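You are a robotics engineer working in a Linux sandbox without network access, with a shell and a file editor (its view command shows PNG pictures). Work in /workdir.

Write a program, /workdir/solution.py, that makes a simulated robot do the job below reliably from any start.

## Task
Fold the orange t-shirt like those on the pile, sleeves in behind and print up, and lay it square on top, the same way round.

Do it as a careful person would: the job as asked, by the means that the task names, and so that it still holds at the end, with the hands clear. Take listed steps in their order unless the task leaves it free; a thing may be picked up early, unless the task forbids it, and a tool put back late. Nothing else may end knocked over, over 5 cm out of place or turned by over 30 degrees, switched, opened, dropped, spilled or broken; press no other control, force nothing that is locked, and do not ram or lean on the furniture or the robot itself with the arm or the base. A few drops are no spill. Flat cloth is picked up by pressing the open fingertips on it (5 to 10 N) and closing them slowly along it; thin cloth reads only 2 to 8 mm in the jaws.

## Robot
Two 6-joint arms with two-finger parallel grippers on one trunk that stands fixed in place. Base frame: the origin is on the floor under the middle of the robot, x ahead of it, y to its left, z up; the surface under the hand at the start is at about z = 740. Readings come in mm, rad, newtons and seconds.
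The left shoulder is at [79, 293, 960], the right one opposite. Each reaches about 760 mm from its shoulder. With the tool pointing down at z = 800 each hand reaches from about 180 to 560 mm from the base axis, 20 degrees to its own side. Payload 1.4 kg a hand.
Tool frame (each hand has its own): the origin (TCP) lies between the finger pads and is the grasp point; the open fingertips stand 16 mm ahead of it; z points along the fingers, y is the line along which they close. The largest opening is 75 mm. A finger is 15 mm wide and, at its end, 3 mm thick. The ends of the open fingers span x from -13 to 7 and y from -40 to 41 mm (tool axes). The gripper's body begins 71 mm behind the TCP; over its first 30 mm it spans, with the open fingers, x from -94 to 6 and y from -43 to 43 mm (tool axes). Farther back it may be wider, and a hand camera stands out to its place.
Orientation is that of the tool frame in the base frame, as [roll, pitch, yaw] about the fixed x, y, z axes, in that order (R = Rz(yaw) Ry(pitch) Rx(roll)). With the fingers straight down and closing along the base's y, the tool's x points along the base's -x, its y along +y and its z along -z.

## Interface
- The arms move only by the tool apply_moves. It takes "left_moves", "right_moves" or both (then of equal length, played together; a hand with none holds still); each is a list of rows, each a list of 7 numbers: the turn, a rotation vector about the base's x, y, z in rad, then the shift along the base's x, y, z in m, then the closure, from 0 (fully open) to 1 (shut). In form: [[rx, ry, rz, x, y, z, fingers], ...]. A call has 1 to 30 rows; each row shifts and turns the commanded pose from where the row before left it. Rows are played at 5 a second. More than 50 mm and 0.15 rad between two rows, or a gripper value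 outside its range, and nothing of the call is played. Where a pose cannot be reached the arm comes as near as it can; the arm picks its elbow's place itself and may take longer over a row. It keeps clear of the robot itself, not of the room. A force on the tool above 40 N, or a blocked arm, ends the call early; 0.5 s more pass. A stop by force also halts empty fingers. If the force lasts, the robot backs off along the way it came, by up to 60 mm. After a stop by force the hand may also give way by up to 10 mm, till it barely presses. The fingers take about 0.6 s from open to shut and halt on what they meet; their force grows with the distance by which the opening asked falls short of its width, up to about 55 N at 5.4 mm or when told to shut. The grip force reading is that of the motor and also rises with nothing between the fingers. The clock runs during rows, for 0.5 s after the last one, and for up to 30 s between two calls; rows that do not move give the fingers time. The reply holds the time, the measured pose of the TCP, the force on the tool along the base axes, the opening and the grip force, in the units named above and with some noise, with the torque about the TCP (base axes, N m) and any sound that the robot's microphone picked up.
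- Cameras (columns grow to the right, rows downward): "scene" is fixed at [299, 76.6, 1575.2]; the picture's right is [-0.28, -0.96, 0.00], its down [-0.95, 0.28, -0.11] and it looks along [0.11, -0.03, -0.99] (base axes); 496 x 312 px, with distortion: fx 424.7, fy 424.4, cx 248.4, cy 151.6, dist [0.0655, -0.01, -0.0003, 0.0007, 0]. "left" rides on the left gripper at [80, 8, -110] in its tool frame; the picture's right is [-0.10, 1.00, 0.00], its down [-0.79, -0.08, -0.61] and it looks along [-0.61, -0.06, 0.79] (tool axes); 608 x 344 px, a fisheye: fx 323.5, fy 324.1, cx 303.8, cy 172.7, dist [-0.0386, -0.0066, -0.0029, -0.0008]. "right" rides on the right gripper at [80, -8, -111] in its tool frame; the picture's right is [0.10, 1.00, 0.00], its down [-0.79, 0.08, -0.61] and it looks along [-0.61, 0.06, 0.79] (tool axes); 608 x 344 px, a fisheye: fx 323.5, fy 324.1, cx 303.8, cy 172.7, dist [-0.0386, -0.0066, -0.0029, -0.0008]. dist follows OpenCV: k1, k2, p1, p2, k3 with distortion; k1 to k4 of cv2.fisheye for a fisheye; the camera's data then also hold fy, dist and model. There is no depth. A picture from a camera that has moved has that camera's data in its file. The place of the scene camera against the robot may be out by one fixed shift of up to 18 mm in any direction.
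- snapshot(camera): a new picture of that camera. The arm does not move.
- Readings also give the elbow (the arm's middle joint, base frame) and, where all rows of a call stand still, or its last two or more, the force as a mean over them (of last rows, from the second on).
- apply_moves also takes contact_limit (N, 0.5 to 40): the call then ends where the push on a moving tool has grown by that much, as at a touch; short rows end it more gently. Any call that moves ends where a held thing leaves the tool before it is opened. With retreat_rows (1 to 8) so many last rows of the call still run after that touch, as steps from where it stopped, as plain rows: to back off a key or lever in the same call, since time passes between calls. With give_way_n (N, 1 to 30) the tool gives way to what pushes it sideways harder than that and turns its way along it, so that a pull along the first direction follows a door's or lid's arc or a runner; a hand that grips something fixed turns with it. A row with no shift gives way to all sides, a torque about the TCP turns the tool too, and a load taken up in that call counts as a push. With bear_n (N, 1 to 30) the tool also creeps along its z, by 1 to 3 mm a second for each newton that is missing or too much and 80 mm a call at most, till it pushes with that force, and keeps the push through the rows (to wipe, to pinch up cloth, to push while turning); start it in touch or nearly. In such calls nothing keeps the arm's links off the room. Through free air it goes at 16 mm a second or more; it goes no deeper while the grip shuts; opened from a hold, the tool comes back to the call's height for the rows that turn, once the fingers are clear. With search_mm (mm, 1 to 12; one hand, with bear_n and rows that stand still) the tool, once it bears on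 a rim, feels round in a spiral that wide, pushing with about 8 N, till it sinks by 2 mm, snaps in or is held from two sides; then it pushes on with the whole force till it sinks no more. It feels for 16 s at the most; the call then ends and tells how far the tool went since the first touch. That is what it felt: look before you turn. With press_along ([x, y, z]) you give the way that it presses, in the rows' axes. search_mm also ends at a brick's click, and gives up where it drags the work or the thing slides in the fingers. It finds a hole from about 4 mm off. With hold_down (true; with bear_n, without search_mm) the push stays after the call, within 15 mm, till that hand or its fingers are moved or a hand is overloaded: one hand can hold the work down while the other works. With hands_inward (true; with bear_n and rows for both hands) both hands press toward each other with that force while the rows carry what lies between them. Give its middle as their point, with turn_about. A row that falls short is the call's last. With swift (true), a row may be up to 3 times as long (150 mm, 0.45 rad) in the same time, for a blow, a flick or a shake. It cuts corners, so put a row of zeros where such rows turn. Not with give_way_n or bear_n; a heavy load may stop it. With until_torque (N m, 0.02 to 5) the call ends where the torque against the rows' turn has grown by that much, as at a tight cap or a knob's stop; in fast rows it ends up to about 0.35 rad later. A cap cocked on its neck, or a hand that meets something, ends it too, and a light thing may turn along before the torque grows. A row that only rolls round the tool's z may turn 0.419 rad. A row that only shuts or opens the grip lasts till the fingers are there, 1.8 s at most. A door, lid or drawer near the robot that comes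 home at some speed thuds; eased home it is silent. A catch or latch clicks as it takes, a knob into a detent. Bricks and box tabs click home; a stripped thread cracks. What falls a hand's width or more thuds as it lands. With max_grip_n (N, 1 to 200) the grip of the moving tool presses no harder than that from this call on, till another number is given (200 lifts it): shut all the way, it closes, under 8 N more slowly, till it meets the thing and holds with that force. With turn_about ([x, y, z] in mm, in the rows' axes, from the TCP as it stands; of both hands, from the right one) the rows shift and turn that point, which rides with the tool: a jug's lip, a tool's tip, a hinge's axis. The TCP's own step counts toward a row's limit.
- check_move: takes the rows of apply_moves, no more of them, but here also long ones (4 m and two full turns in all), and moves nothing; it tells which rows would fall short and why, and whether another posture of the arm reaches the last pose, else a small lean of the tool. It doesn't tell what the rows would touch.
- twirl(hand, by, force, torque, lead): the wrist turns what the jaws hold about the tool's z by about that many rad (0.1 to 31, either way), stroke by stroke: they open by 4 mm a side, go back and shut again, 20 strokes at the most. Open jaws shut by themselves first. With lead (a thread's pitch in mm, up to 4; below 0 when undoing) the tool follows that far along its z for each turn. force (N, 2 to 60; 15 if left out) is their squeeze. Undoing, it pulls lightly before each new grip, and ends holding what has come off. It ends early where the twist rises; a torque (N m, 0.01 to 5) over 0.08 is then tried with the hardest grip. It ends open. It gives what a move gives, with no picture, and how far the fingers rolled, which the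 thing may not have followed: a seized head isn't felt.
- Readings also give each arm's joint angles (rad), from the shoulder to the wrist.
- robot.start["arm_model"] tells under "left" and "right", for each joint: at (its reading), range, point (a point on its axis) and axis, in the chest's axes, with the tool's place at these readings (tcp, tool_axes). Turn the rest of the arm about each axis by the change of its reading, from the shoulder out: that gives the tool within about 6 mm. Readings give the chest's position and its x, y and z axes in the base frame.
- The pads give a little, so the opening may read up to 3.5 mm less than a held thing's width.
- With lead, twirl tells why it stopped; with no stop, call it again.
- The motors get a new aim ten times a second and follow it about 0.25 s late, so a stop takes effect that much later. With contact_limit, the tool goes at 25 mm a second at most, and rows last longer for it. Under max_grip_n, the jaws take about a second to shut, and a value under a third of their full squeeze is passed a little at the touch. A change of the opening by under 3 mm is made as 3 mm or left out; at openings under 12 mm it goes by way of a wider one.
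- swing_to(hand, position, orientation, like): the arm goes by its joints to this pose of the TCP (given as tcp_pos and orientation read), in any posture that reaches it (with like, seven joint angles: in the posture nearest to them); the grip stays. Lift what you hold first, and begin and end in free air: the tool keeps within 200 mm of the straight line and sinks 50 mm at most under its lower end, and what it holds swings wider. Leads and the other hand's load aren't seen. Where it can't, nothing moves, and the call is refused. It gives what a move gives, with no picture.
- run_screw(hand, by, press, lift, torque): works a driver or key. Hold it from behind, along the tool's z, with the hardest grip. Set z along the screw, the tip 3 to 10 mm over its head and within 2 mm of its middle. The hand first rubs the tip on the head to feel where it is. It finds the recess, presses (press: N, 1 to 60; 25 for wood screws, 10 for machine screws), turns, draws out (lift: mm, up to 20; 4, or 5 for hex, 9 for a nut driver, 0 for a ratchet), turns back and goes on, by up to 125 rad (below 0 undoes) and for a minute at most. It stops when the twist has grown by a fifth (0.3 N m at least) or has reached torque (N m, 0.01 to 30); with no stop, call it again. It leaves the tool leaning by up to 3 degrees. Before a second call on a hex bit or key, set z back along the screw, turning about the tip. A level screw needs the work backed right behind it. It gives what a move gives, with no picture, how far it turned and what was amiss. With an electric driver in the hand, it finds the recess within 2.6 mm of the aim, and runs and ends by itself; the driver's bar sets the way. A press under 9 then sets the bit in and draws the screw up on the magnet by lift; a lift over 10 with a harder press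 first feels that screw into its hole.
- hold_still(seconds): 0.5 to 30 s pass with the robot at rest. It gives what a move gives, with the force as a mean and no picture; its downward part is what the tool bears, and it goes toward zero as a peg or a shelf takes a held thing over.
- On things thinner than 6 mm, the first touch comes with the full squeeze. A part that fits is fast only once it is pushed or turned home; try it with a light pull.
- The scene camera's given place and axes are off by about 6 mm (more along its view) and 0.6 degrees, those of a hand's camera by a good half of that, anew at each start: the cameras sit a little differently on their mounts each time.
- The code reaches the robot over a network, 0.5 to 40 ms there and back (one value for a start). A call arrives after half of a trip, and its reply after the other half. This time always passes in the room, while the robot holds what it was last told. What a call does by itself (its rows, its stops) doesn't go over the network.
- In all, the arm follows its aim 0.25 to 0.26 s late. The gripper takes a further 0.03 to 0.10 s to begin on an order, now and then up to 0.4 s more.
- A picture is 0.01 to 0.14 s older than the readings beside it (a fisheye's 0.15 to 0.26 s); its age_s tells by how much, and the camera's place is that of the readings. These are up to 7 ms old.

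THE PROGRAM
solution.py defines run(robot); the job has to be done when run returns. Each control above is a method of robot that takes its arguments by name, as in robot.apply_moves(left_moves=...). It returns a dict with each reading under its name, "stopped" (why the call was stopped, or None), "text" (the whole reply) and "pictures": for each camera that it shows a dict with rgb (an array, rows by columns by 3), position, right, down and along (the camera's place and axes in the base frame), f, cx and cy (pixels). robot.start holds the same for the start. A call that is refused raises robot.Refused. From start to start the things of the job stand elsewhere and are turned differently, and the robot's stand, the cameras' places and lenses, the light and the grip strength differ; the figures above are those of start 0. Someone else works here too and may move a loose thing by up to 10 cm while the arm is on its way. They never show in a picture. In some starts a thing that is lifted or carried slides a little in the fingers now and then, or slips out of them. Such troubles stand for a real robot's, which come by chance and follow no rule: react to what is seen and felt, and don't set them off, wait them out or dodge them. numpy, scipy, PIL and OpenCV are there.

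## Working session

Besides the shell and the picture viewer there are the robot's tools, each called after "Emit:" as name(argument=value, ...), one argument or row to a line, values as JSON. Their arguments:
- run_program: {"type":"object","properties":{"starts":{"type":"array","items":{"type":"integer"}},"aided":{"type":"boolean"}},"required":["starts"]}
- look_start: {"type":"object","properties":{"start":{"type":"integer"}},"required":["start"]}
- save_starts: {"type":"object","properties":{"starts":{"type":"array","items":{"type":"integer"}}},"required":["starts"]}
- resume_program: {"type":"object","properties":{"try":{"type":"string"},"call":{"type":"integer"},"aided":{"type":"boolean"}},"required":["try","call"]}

Start 0 reads:
clock: 0.0
left_tcp_pos: [357.4, 171.6, 952.6]
left_orientation: [3.136, 0.007, 3.14]
left_ft_force: [0.2, 0.6, -0.2]
left_wrist_torque: [0.01, -0.02, 0.0]
left_opening: 75.0
left_finger_force: 0.1
left_joint angles: [0.365, 0.354, 0.0, 1.513, 1.269, 1.578, 0.361]
left_elbow: [163.9, 259.9, 1208.1]
right_tcp_pos: [256.7, -96.3, 1018.9]
right_orientation: [-3.138, 0.007, -3.136]
right_ft_force: [-0.5, -0.8, -0.1]
right_wrist_torque: [0.02, 0.0, -0.01]
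right_opening: 75.0
right_finger_force: 0.0
right_joint angles: [0.707, 0.175, 0.0, 1.478, 1.485, 1.578, 0.702]
right_elbow: [110.0, -257.0, 1220.0]
chest position: [0.1, -0.0, 960.0]
chest axes: [[1.0, 0.0, 0.0], [0.0, 1.0, 0.0], [0.0, 0.0, 1.0]]
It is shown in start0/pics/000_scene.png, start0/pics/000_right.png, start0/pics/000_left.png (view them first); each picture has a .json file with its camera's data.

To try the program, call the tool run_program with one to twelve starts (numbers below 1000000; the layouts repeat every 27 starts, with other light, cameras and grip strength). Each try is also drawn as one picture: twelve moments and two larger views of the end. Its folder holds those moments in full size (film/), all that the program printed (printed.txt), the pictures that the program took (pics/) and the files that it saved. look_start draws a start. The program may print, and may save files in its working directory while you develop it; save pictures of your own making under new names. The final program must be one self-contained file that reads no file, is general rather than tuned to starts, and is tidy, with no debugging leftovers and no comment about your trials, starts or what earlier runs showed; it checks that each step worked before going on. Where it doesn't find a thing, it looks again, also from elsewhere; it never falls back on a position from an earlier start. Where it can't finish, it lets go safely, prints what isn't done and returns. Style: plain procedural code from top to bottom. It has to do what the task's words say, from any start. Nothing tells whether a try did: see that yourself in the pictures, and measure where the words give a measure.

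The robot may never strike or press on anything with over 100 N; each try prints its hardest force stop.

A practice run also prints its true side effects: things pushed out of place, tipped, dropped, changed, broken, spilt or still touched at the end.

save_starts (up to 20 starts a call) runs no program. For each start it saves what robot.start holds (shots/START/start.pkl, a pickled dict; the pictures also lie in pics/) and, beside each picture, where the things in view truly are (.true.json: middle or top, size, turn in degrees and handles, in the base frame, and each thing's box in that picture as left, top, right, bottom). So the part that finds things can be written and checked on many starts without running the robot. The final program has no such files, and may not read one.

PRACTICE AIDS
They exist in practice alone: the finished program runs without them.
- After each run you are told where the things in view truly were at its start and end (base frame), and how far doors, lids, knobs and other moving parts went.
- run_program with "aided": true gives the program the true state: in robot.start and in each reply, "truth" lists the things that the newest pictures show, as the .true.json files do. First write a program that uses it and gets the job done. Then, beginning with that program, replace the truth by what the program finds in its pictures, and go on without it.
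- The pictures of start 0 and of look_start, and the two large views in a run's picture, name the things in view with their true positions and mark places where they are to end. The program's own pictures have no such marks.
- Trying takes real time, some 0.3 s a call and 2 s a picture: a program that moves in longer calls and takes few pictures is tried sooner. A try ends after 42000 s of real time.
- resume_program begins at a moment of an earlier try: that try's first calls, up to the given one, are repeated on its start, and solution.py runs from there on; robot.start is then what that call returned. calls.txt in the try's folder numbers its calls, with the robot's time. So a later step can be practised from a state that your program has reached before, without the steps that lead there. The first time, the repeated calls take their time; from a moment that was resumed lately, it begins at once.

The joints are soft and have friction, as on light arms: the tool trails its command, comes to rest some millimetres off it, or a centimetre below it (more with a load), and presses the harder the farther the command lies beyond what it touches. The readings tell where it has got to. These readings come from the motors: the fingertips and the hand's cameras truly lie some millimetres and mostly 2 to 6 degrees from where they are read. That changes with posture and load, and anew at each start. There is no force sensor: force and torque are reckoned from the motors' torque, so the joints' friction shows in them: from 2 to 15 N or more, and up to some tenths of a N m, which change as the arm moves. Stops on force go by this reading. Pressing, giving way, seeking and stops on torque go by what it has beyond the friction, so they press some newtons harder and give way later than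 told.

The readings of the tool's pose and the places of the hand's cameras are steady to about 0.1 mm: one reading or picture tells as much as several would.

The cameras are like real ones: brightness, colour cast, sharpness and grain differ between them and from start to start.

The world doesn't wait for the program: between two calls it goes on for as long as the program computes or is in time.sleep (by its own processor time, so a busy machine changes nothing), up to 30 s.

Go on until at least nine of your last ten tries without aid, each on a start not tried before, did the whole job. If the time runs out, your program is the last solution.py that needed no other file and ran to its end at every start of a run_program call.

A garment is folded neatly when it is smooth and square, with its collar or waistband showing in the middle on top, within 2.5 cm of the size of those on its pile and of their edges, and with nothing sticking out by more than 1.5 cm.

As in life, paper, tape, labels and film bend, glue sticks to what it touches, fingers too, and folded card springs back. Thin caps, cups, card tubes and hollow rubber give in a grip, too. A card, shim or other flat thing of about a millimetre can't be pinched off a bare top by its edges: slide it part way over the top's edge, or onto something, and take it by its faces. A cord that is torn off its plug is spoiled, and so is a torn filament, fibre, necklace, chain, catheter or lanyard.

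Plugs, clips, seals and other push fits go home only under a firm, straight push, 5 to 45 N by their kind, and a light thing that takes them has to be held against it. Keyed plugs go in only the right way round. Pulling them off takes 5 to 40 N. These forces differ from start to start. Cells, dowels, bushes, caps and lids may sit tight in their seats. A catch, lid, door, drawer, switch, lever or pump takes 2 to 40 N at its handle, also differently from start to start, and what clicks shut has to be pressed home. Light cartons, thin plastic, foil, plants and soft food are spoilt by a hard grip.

```bash
cd /workdir; ls -laR . | head -50; cat start0/pics/*.json; nproc; free -g; python3 -c "import cv2, scipy, numpy, sys; print(cv2.__version__, scipy.__version__, numpy.__version__, sys.version)"
```

```text
.:
total 16
drwxr-xr-x  4 agent agent 4096 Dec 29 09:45 .
drwxr-xr-x 22 root  root  4096 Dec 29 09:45 ..
drwxr-xr-x  2 agent agent 4096 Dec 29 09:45 pics
drwxr-xr-x  3 agent agent 4096 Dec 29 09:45 start0

./pics:
total 8
drwxr-xr-x 2 agent agent 4096 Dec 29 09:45 .
drwxr-xr-x 4 agent agent 4096 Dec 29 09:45 ..

./start0:
total 12
drwxr-xr-x 3 agent agent 4096 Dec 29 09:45 .
drwxr-xr-x 4 agent agent 4096 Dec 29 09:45 ..
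drwxr-xr-x 2 agent agent 4096 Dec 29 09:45 pics

./start0/pics:
total 692
drwxr-xr-x 2 agent agent   4096 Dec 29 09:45 .
drwxr-xr-x 3 agent agent   4096 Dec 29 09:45 ..
-rw-r--r-- 1 agent agent    273 Jan  1  1970 000_left.json
-rw-r--r-- 1 agent agent 235549 Jan  1  1970 000_left.png
-rw-r--r-- 1 agent agent    276 Jan  1  1970 000_right.json
-rw-r--r-- 1 agent agent 231880 Jan  1  1970 000_right.png
-rw-r--r-- 1 agent agent    273 Jan  1  1970 000_scene.json
-rw-r--r-- 1 agent agent 216001 Jan  1  1970 000_scene.png
{"position": [277.0, 178.1, 1061.5], "right": [0.0999, 0.9949, 0.0073], "down": [0.7821, -0.083, 0.6175], "along": [0.615, -0.056, -0.7865], "f": 323.5, "cx": 303.8, "cy": 172.7, "fy": 324.1, "dist": [-0.0386, -0.0066, -0.0029, -0.0008], "model": "fisheye", "age_s": 0.235}{"position": [175.6, -102.9, 1130.2], "right": [-0.1014, 0.9949, -0.003], "down": [0.7824, 0.0816, 0.6175], "along": [0.6145, 0.0603, -0.7866], "f": 323.5, "cx": 303.8, "cy": 172.7, "fy": 324.1, "dist": [-0.0386, -0.0066, -0.0029, -0.0008], "model": "fisheye", "age_s": 0.213}{"position": [299.0, 76.6, 1575.2], "right": [-0.2837, -0.9589, 0.0], "down": [-0.9526, 0.2819, -0.1144], "along": [0.1097, -0.0325, -0.9934], "f": 424.7, "cx": 248.4, "cy": 151.6, "fy": 424.4, "dist": [0.0655, -0.01, -0.0003, 0.0007, 0], "model": "radial", "age_s": 0.035}2
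               total        used        free      shared  buff/cache   available
Mem:               3           0           3           0           0           3
Swap:              0           0           0
4.12.0 1.16.1 2.3.5 3.13.15 (main, Aug  5 2026, 12:25:43) [GCC 15.3.0]
```

View /workdir/start0/pics/000_scene.png

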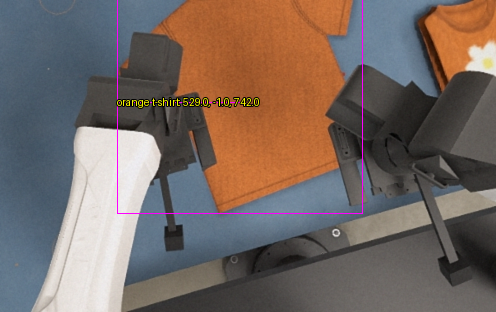

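View /workdir/start0/pics/000_right.png

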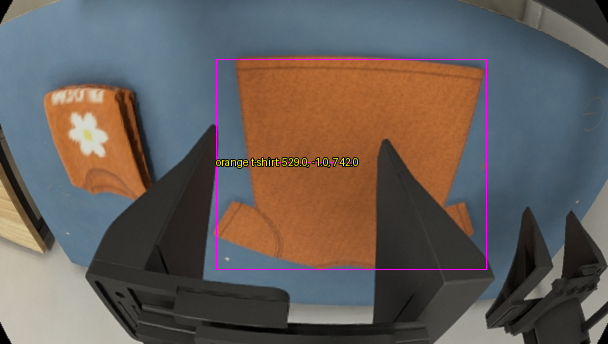

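View /workdir/start0/pics/000_left.png

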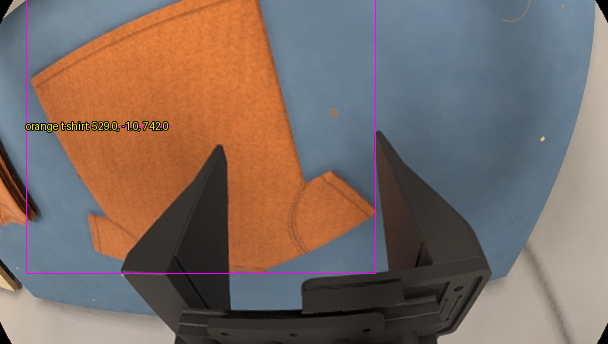

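Emit:
save_starts(
  starts=[0,1,2,3,4,5,6,7,8,9,10,11,12,13],
)

```text
shots/0: start.pkl, pics/000_scene.true.json, pics/000_right.true.json, pics/000_left.true.json
shots/1: start.pkl, pics/000_scene.true.json, pics/000_right.true.json, pics/000_left.true.json
shots/2: start.pkl, pics/000_scene.true.json, pics/000_right.true.json, pics/000_left.true.json
shots/3: start.pkl, pics/000_scene.true.json, pics/000_right.true.json, pics/000_left.true.json
shots/4: start.pkl, pics/000_scene.true.json, pics/000_right.true.json, pics/000_left.true.json
shots/5: start.pkl, pics/000_scene.true.json, pics/000_right.true.json, pics/000_left.true.json
shots/6: start.pkl, pics/000_scene.true.json, pics/000_right.true.json, pics/000_left.true.json
shots/7: start.pkl, pics/000_scene.true.json, pics/000_right.true.json, pics/000_left.true.json
shots/8: start.pkl, pics/000_scene.true.json, pics/000_right.true.json, pics/000_left.true.json
shots/9: start.pkl, pics/000_scene.true.json, pics/000_right.true.json, pics/000_left.true.json
shots/10: start.pkl, pics/000_scene.true.json, pics/000_right.true.json, pics/000_left.true.json
shots/11: start.pkl, pics/000_scene.true.json, pics/000_right.true.json, pics/000_left.true.json
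shots/12: start.pkl, pics/000_scene.true.json, pics/000_right.true.json, pics/000_left.true.json
shots/13: start.pkl, pics/000_scene.true.json, pics/000_right.true.json, pics/000_left.true.json
```

Emit:
look_start(
  start=1,
)

```text
clock: 0.0
left_tcp_pos: [305.8, 134.1, 981.4]
left_orientation: [-3.131, 0.0, 3.14]
left_ft_force: [-0.1, 0.0, -0.7]
left_wrist_torque: [-0.04, 0.01, -0.03]
left_opening: 74.9
left_finger_force: 0.1
left_joint angles: [0.517, 0.232, 0.0, 1.56, 1.344, 1.562, 0.513]
left_elbow: [130.0, 260.1, 1216.9]
right_tcp_pos: [313.7, -112.4, 952.3]
right_orientation: [3.131, 0.0, -3.138]
right_ft_force: [-0.5, -0.5, -0.3]
right_wrist_torque: [0.03, -0.03, 0.01]
right_opening: 74.9
right_finger_force: 0.0
right_joint angles: [0.559, 0.305, 0.0, 1.581, 1.25, 1.562, 0.555]
right_elbow: [143.9, -247.0, 1212.0]
chest position: [0.1, -0.1, 960.1]
chest axes: [[1.0, 0.0, 0.0], [0.0, 1.0, 0.0], [0.0, 0.0, 1.0]]
pictures: runs/002_start1/pics/000_scene.png, runs/002_start1/pics/000_right.png, runs/002_start1/pics/000_left.png
```

```bash
cd /workdir; for i in 0 1 2 3 4 5 6 7 8 9 10 11 12 13; do echo $i; cat shots/$i/pics/000_scene.true.json; echo; done; python3 -c "
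import pickle
s=pickle.load(open('shots/0/start.pkl','rb'))
for k,v in s.items():
    if k=='pictures':
        for c,p in v.items(): print(c,{a:(b if a!='rgb' else b.shape) for a,b in p.items()})
    else: print(k,v)
"
mkdir -p tmp; python3 -c "
from PIL import Image
for g,ids in enumerate([range(0,5),range(5,10),range(10,14)]):
    W=Image.new('RGB',(496+608*2,344*len(ids)))
    for j,i in enumerate(ids):
        W.paste(Image.open(f'shots/{i}/pics/000_scene.png'),(0,344*j))
        W.paste(Image.open(f'shots/{i}/pics/000_left.png'),(496,344*j))
        W.paste(Image.open(f'shots/{i}/pics/000_right.png'),(496+608,344*j))
    W.save(f'tmp/m{g}.png')
"
```

```text
0
{"time_s": 0.0, "things": [{"name": "orange t-shirt", "centre": [529.0, -1.0, 742.0], "corners": [[284.0, 144.0, 742.0], [313.0, -188.0, 742.0], [666.0, -243.0, 743.0], [621.0, 260.0, 743.0]], "top_z": 748.0, "own_corners": [[313.0, -188.0, 742.0], [284.0, 144.0, 742.0], [621.0, 260.0, 743.0], [666.0, -243.0, 743.0]], "lies_open": 1.0, "neck": [731.0, 17.0, 742.0], "box": [117, -11, 362, 213]}]}
1
{"time_s": 0.0, "things": [{"name": "orange t-shirt", "centre": [456.0, -15.0, 742.0], "corners": [[222.0, 148.0, 742.0], [227.0, -185.0, 742.0], [574.0, -266.0, 743.0], [567.0, 239.0, 743.0]], "top_z": 748.0, "own_corners": [[227.0, -185.0, 742.0], [222.0, 148.0, 742.0], [567.0, 239.0, 743.0], [574.0, -266.0, 743.0]], "lies_open": 1.0, "neck": [659.0, -12.0, 742.0], "box": [182, 125, 438, 316]}, {"name": "folded orange t-shirt", "centre": [452.0, -388.0, 771.0], "size": [189.0, 229.0, 21.0], "yaw": -83.0, "tilt": 0, "foot_top_z": [761.0, 782.0]}, {"name": "folded orange t-shirt", "centre": [464.0, -379.0, 750.0], "size": [189.0, 229.0, 21.0], "yaw": -86.0, "tilt": 0, "foot_top_z": [738.0, 762.0]}]}
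2
{"time_s": 0.0, "things": [{"name": "orange t-shirt", "centre": [508.0, 68.0, 742.0], "corners": [[248.0, 185.0, 742.0], [314.0, -141.0, 742.0], [671.0, -156.0, 743.0], [570.0, 338.0, 743.0]], "top_z": 748.0, "own_corners": [[314.0, -141.0, 742.0], [248.0, 185.0, 742.0], [570.0, 338.0, 743.0], [671.0, -156.0, 743.0]], "lies_open": 1.0, "neck": [707.0, 109.0, 742.0], "box": [120, 37, 352, 270]}, {"name": "folded orange t-shirt", "centre": [488.0, -418.0, 771.0], "size": [189.0, 229.0, 21.0], "yaw": -96.0, "tilt": 0, "foot_top_z": [761.0, 782.0], "box": [434, 123, 506, 157]}, {"name": "folded orange t-shirt", "centre": [498.0, -421.0, 750.0], "size": [189.0, 229.0, 21.0], "yaw": -99.0, "tilt": 0, "foot_top_z": [738.0, 762.0], "box": [424, 118, 508, 157]}]}
3
{"time_s": 0.0, "things": [{"name": "orange t-shirt", "centre": [475.0, -42.0, 742.0], "corners": [[223.0, -175.0, 742.0], [554.0, -307.0, 743.0], [623.0, 193.0, 743.0], [268.0, 155.0, 742.0]], "top_z": 749.0, "own_corners": [[223.0, -175.0, 742.0], [268.0, 155.0, 742.0], [623.0, 193.0, 743.0], [554.0, -307.0, 743.0]], "lies_open": 1.0, "neck": [676.0, -69.0, 742.0], "box": [125, 71, 366, 306]}, {"name": "folded orange t-shirt", "centre": [448.0, -455.0, 771.0], "size": [189.0, 229.0, 21.0], "yaw": -102.0, "tilt": 0, "foot_top_z": [761.0, 782.0], "box": [408, 183, 511, 269]}, {"name": "folded orange t-shirt", "centre": [458.0, -456.0, 750.0], "size": [189.0, 229.0, 21.0], "yaw": -105.0, "tilt": 0, "foot_top_z": [738.0, 762.0], "box": [401, 225, 434, 270]}]}
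4
{"time_s": 0.0, "things": [{"name": "orange t-shirt", "centre": [440.0, 63.0, 742.0], "corners": [[203.0, -96.0, 742.0], [547.0, -193.0, 743.0], [563.0, 312.0, 743.0], [214.0, 237.0, 742.0]], "top_z": 749.0, "own_corners": [[203.0, -96.0, 742.0], [214.0, 237.0, 742.0], [563.0, 312.0, 743.0], [547.0, -193.0, 743.0]], "lies_open": 1.0, "neck": [643.0, 57.0, 742.0], "box": [134, -5, 355, 224]}, {"name": "folded orange t-shirt", "centre": [333.0, -307.0, 771.0], "size": [189.0, 229.0, 21.0], "yaw": -114.0, "tilt": 0, "foot_top_z": [761.0, 782.0], "box": [383, 88, 489, 195]}, {"name": "folded orange t-shirt", "centre": [342.0, -303.0, 750.0], "size": [189.0, 229.0, 21.0], "yaw": -117.0, "tilt": 0, "foot_top_z": [738.0, 762.0], "box": [376, 131, 392, 167]}]}
5
{"time_s": 0.0, "things": [{"name": "orange t-shirt", "centre": [528.0, -52.0, 742.0], "corners": [[289.0, 104.0, 742.0], [305.0, -229.0, 742.0], [655.0, -298.0, 743.0], [631.0, 206.0, 743.0]], "top_z": 748.0, "own_corners": [[305.0, -229.0, 742.0], [289.0, 104.0, 742.0], [631.0, 206.0, 743.0], [655.0, -298.0, 743.0]], "lies_open": 1.0, "neck": [731.0, -42.0, 742.0], "box": [182, 32, 359, 232]}]}
6
{"time_s": 0.0, "things": [{"name": "orange t-shirt", "centre": [473.0, 43.0, 742.0], "corners": [[220.0, 174.0, 742.0], [268.0, -156.0, 742.0], [624.0, -190.0, 743.0], [550.0, 309.0, 743.0]], "top_z": 748.0, "own_corners": [[268.0, -156.0, 742.0], [220.0, 174.0, 742.0], [550.0, 309.0, 743.0], [624.0, -190.0, 743.0]], "lies_open": 1.0, "neck": [674.0, 73.0, 742.0], "box": [124, 67, 344, 290]}, {"name": "folded orange t-shirt", "centre": [395.0, -462.0, 771.0], "size": [189.0, 229.0, 21.0], "yaw": -58.0, "tilt": 0, "foot_top_z": [761.0, 782.0], "box": [445, 264, 512, 317]}, {"name": "folded orange t-shirt", "centre": [401.0,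 -457.0, 750.0], "size": [189.0, 229.0, 21.0], "yaw": -61.0, "tilt": 0, "foot_top_z": [738.0, 762.0], "box": [464, 265, 492, 271]}]}
7
{"time_s": 0.0, "things": [{"name": "orange t-shirt", "centre": [524.0, 19.0, 742.0], "corners": [[275.0, -120.0, 742.0], [610.0, -244.0, 743.0], [667.0, 257.0, 743.0], [313.0, 211.0, 742.0]], "top_z": 748.0, "own_corners": [[275.0, -120.0, 742.0], [313.0, 211.0, 742.0], [667.0, 257.0, 743.0], [610.0, -244.0, 743.0]], "lies_open": 1.0, "neck": [726.0, -4.0, 742.0], "box": [148, 31, 367, 268]}, {"name": "folded orange t-shirt", "centre": [420.0, -399.0, 771.0], "size": [189.0, 229.0, 21.0], "yaw": -101.0, "tilt": 0, "foot_top_z": [761.0, 782.0], "box": [384, 219, 512, 317]}, {"name": "folded orange t-shirt", "centre": [430.0, -401.0, 750.0], "size": [189.0, 229.0, 21.0], "yaw": -103.0, "tilt": 0, "foot_top_z": [738.0, 762.0], "box": [380, 273, 388, 295]}]}
8
{"time_s": 0.0, "things": [{"name": "orange t-shirt", "centre": [449.0, 44.0, 742.0], "corners": [[194.0, -84.0, 742.0], [523.0, -223.0, 743.0], [602.0, 276.0, 743.0], [246.0, 245.0, 742.0]], "top_z": 748.0, "own_corners": [[194.0, -84.0, 742.0], [246.0, 245.0, 742.0], [602.0, 276.0, 743.0], [523.0, -223.0, 743.0]], "lies_open": 1.0, "neck": [649.0, 13.0, 742.0], "box": [141, 27, 330, 255]}, {"name": "folded orange t-shirt", "centre": [354.0, -437.0, 771.0], "size": [189.0, 229.0, 21.0], "yaw": -69.0, "tilt": 0, "foot_top_z": [761.0, 782.0], "box": [475, 116, 511, 242]}]}
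9
{"time_s": 0.0, "things": [{"name": "orange t-shirt", "centre": [486.0, 3.0, 742.0], "corners": [[217.0, 97.0, 742.0], [311.0, -223.0, 742.0], [668.0, -207.0, 743.0], [524.0, 277.0, 743.0]], "top_z": 748.0, "own_corners": [[311.0, -223.0, 742.0], [217.0, 97.0, 742.0], [524.0, 277.0, 743.0], [668.0, -207.0, 743.0]], "lies_open": 1.0, "neck": [680.0, 60.0, 742.0], "box": [56, 125, 321, 315]}, {"name": "folded orange t-shirt", "centre": [433.0, -415.0, 771.0], "size": [189.0, 229.0, 21.0], "yaw": -73.0, "tilt": 0, "foot_top_z": [761.0, 782.0], "box": [-14, 58, 74, 182]}, {"name": "folded orange t-shirt", "centre": [442.0, -404.0, 750.0], "size": [189.0, 229.0, 21.0], "yaw": -76.0, "tilt": 0, "foot_top_z": [738.0, 762.0], "box": [-7, 136, 83, 187]}]}
10
{"time_s": 0.0, "things": [{"name": "orange t-shirt", "centre": [513.0, 11.0, 742.0], "corners": [[244.0, 106.0, 742.0], [337.0, -214.0, 742.0], [693.0, -200.0, 743.0], [553.0, 285.0, 743.0]], "top_z": 748.0, "own_corners": [[337.0, -214.0, 742.0], [244.0, 106.0, 742.0], [553.0, 285.0, 743.0], [693.0, -200.0, 743.0]], "lies_open": 1.0, "neck": [708.0, 67.0, 742.0], "box": [104, 31, 327, 289]}, {"name": "folded orange t-shirt", "centre": [450.0, -448.0, 771.0], "size": [189.0, 229.0, 21.0], "yaw": -98.0, "tilt": 0, "foot_top_z": [761.0, 782.0], "box": [338, 7, 440, 93]}, {"name": "folded orange t-shirt", "centre": [460.0, -452.0, 750.0], "size": [189.0, 229.0, 21.0], "yaw": -101.0, "tilt": 0, "foot_top_z": [738.0, 762.0], "box": [354, 69, 425, 97]}]}
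11
{"time_s": 0.0, "things": [{"name": "orange t-shirt", "centre": [453.0, 130.0, 742.0], "corners": [[197.0, 4.0, 742.0], [524.0, -138.0, 743.0], [608.0, 360.0, 743.0], [252.0, 333.0, 742.0]], "top_z": 748.0, "own_corners": [[197.0, 4.0, 742.0], [252.0, 333.0, 742.0], [608.0, 360.0, 743.0], [524.0, -138.0, 743.0]], "lies_open": 1.0, "neck": [653.0, 96.0, 742.0], "box": [121, 55, 309, 281]}, {"name": "folded orange t-shirt", "centre": [461.0, -357.0, 771.0], "size": [189.0, 229.0, 21.0], "yaw": -104.0, "tilt": 0, "foot_top_z": [761.0, 782.0], "box": [387, 100, 475, 122]}, {"name": "folded orange t-shirt", "centre": [470.0, -357.0, 750.0], "size": [189.0, 229.0, 21.0], "yaw": -107.0, "tilt": 0, "foot_top_z": [738.0, 762.0], "box": [380, 100, 463, 124]}]}
12
{"time_s": 0.0, "things": [{"name": "orange t-shirt", "centre": [496.0, 42.0, 742.0], "corners": [[235.0, -74.0, 742.0], [557.0, -229.0, 743.0], [660.0, 266.0, 743.0], [303.0, 252.0, 742.0]], "top_z": 748.0, "own_corners": [[235.0, -74.0, 742.0], [303.0, 252.0, 742.0], [660.0, 266.0, 743.0], [557.0, -229.0, 743.0]], "lies_open": 1.0, "neck": [695.0, 1.0, 742.0], "box": [121, 24, 344, 257]}, {"name": "folded orange t-shirt", "centre": [501.0, -375.0, 771.0], "size": [189.0, 229.0, 21.0], "yaw": -96.0, "tilt": 0, "foot_top_z": [761.0, 782.0], "box": [394, 104, 498, 197]}, {"name": "folded orange t-shirt", "centre": [511.0, -378.0, 750.0], "size": [189.0, 229.0, 21.0], "yaw": -99.0, "tilt": 0, "foot_top_z": [738.0, 762.0], "box": [386, 172, 450, 197]}]}
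13
{"time_s": 0.0, "things": [{"name": "orange t-shirt", "centre": [438.0, -129.0, 742.0], "corners": [[175.0, -19.0, 742.0], [251.0, -344.0, 742.0], [607.0, -348.0, 743.0], [492.0, 143.0, 743.0]], "top_z": 748.0, "own_corners": [[251.0, -344.0, 742.0], [175.0, -19.0, 742.0], [492.0, 143.0, 743.0], [607.0, -348.0, 743.0]], "lies_open": 1.0, "neck": [635.0, -82.0, 742.0], "box": [165, 45, 389, 266]}, {"name": "folded orange t-shirt", "centre": [382.0, -509.0, 771.0], "size": [189.0, 229.0, 21.0], "yaw": -82.0, "tilt": 0, "foot_top_z": [761.0, 782.0], "box": [436, 150, 464, 251]}, {"name": "folded orange t-shirt", "centre": [394.0, -499.0, 750.0], "size": [189.0, 229.0, 21.0], "yaw": -85.0, "tilt": 0, "foot_top_z": [738.0, 762.0], "box": [430, 167, 451, 247]}]}
stopped None
text clock: 0.0
left_tcp_pos: [357.4, 171.6, 952.6]
left_orientation: [3.136, 0.007, 3.14]
left_ft_force: [0.2, 0.6, -0.2]
left_wrist_torque: [0.01, -0.02, 0.0]
left_opening: 75.0
left_finger_force: 0.1
left_joint angles: [0.365, 0.354, 0.0, 1.513, 1.269, 1.578, 0.361]
left_elbow: [163.9, 259.9, 1208.1]
right_tcp_pos: [256.7, -96.3, 1018.9]
right_orientation: [-3.138, 0.007, -3.136]
right_ft_force: [-0.5, -0.8, -0.1]
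right_wrist_torque: [0.02, 0.0, -0.01]
right_opening: 75.0
right_finger_force: 0.0
right_joint angles: [0.707, 0.175, 0.0, 1.478, 1.485, 1.578, 0.702]
right_elbow: [110.0, -257.0, 1220.0]
chest position: [0.1, -0.0, 960.0]
chest axes: [[1.0, 0.0, 0.0], [0.0, 1.0, 0.0], [0.0, 0.0, 1.0]]
clock 0.0
left_tcp_pos [357.4, 171.6, 952.6]
left_orientation [3.136, 0.007, 3.14]
left_ft_force [0.2, 0.6, -0.2]
left_wrist_torque [0.01, -0.02, 0.0]
left_opening 75.0
left_finger_force 0.1
left_joint angles [0.365, 0.354, 0.0, 1.513, 1.269, 1.578, 0.361]
left_elbow [163.9, 259.9, 1208.1]
right_tcp_pos [256.7, -96.3, 1018.9]
right_orientation [-3.138, 0.007, -3.136]
right_ft_force [-0.5, -0.8, -0.1]
right_wrist_torque [0.02, 0.0, -0.01]
right_opening 75.0
right_finger_force 0.0
right_joint angles [0.707, 0.175, 0.0, 1.478, 1.485, 1.578, 0.702]
right_elbow [110.0, -257.0, 1220.0]
chest position [0.1, -0.0, 960.0]
chest axes [[1.0, 0.0, 0.0], [0.0, 1.0, 0.0], [0.0, 0.0, 1.0]]
scene {'position': array([ 299. ,   76.6, 1575.2]), 'right': array([-0.2837, -0.9589,  0.    ]), 'down': array([-0.9526,  0.2819, -0.1144]), 'along': array([ 0.1097, -0.0325, -0.9934]), 'f': 424.7, 'cx': 248.4, 'cy': 151.6, 'fy': 424.4, 'dist': array([ 0.0655, -0.01  , -0.0003,  0.0007,  0.    ]), 'model': 'radial', 'age_s': 0.035, 'rgb': (312, 496, 3)}
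right {'position': array([ 175.6, -102.9, 1130.2]), 'right': array([-0.1014,  0.9949, -0.003 ]), 'down': array([0.7824, 0.0816, 0.6175]), 'along': array([ 0.6145,  0.0603, -0.7866]), 'f': 323.5, 'cx': 303.8, 'cy': 172.7, 'fy': 324.1, 'dist': array([-0.0386, -0.0066, -0.0029, -0.0008]), 'model': 'fisheye', 'age_s': 0.213, 'rgb': (344, 608, 3)}
left {'position': array([ 277. ,  178.1, 1061.5]), 'right': array([0.0999, 0.9949, 0.0073]), 'down': array([ 0.7821, -0.083 ,  0.6175]), 'along': array([ 0.615 , -0.056 , -0.7865]), 'f': 323.5, 'cx': 303.8, 'cy': 172.7, 'fy': 324.1, 'dist': array([-0.0386, -0.0066, -0.0029, -0.0008]), 'model': 'fisheye', 'age_s': 0.235, 'rgb': (344, 608, 3)}
arm_model {'left': {'at': [0.3639, 0.355, 0.0, 1.51337, 1.26816, 1.57813, 0.36216], 'range': [[-2.58309, 3.01942], [-1.53589, 2.05949], [0.0, 0.0], [0.03491, 3.05433], [-1.53589, 1.53589], [0.03491, 3.10669], [-2.05949, 2.05949]], 'point': [[60.0, 300.0, -40.9], [78.7, 292.9, 0.0], [78.7, 292.9, 0.0], [164.4, 260.2, 247.5], [399.8, 170.6, 233.1], [437.0, 156.4, 159.3], [400.4, 170.6, 123.8]], 'axis': [[0.0, 0.0, -1.0], [0.356, 0.9345, 0.0], [0.0, 0.0, 0.0], [0.356, 0.9345, 0.0], [0.356, 0.9345, 0.0], [0.9345, -0.356, 0.0051], [-0.0074, -0.0051, 1.0]], 'slides': [False, False, False, False, False, False, False], 'tcp': [357.4, 171.4, -7.5], 'tool_axes': [[-1.0, 0.0018, -0.0074], [0.0018, 1.0, 0.0051], [0.0074, 0.0051, -1.0]]}, 'right': {'at': [0.70703, 0.17436, 0.0, 1.47882, 1.4858, 1.57813, 0.70232], 'range': [[-2.58309, 3.01942], [-1.53589, 2.05949], [0.0, 0.0], [0.03491, 3.05433], [-1.53589, 1.53589], [0.03491, 3.10669], [-2.05949, 2.05949]], 'point': [[60.0, -300.0, -40.9], [75.2, -287.0, 0.0], [75.2, -287.0, 0.0], [110.0, -257.2, 260.0], [299.4, -95.4, 299.6], [329.6, -69.7, 225.7], [299.8,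 -95.5, 190.3]], 'axis': [[0.0, 0.0, 1.0], [-0.6495, 0.7603, 0.0], [0.0, 0.0, 0.0], [-0.6495, 0.7603, 0.0], [-0.6495, 0.7603, 0.0], [-0.7603, -0.6495, -0.0026], [0.0068, -0.0038, -1.0]], 'slides': [False, False, False, False, False, False, False], 'tcp': [256.7, -96.2, 59.0], 'tool_axes': [[-1.0, -0.0047, -0.0067], [-0.0046, 1.0, -0.0039], [0.0068, -0.0038, -1.0]]}}
```

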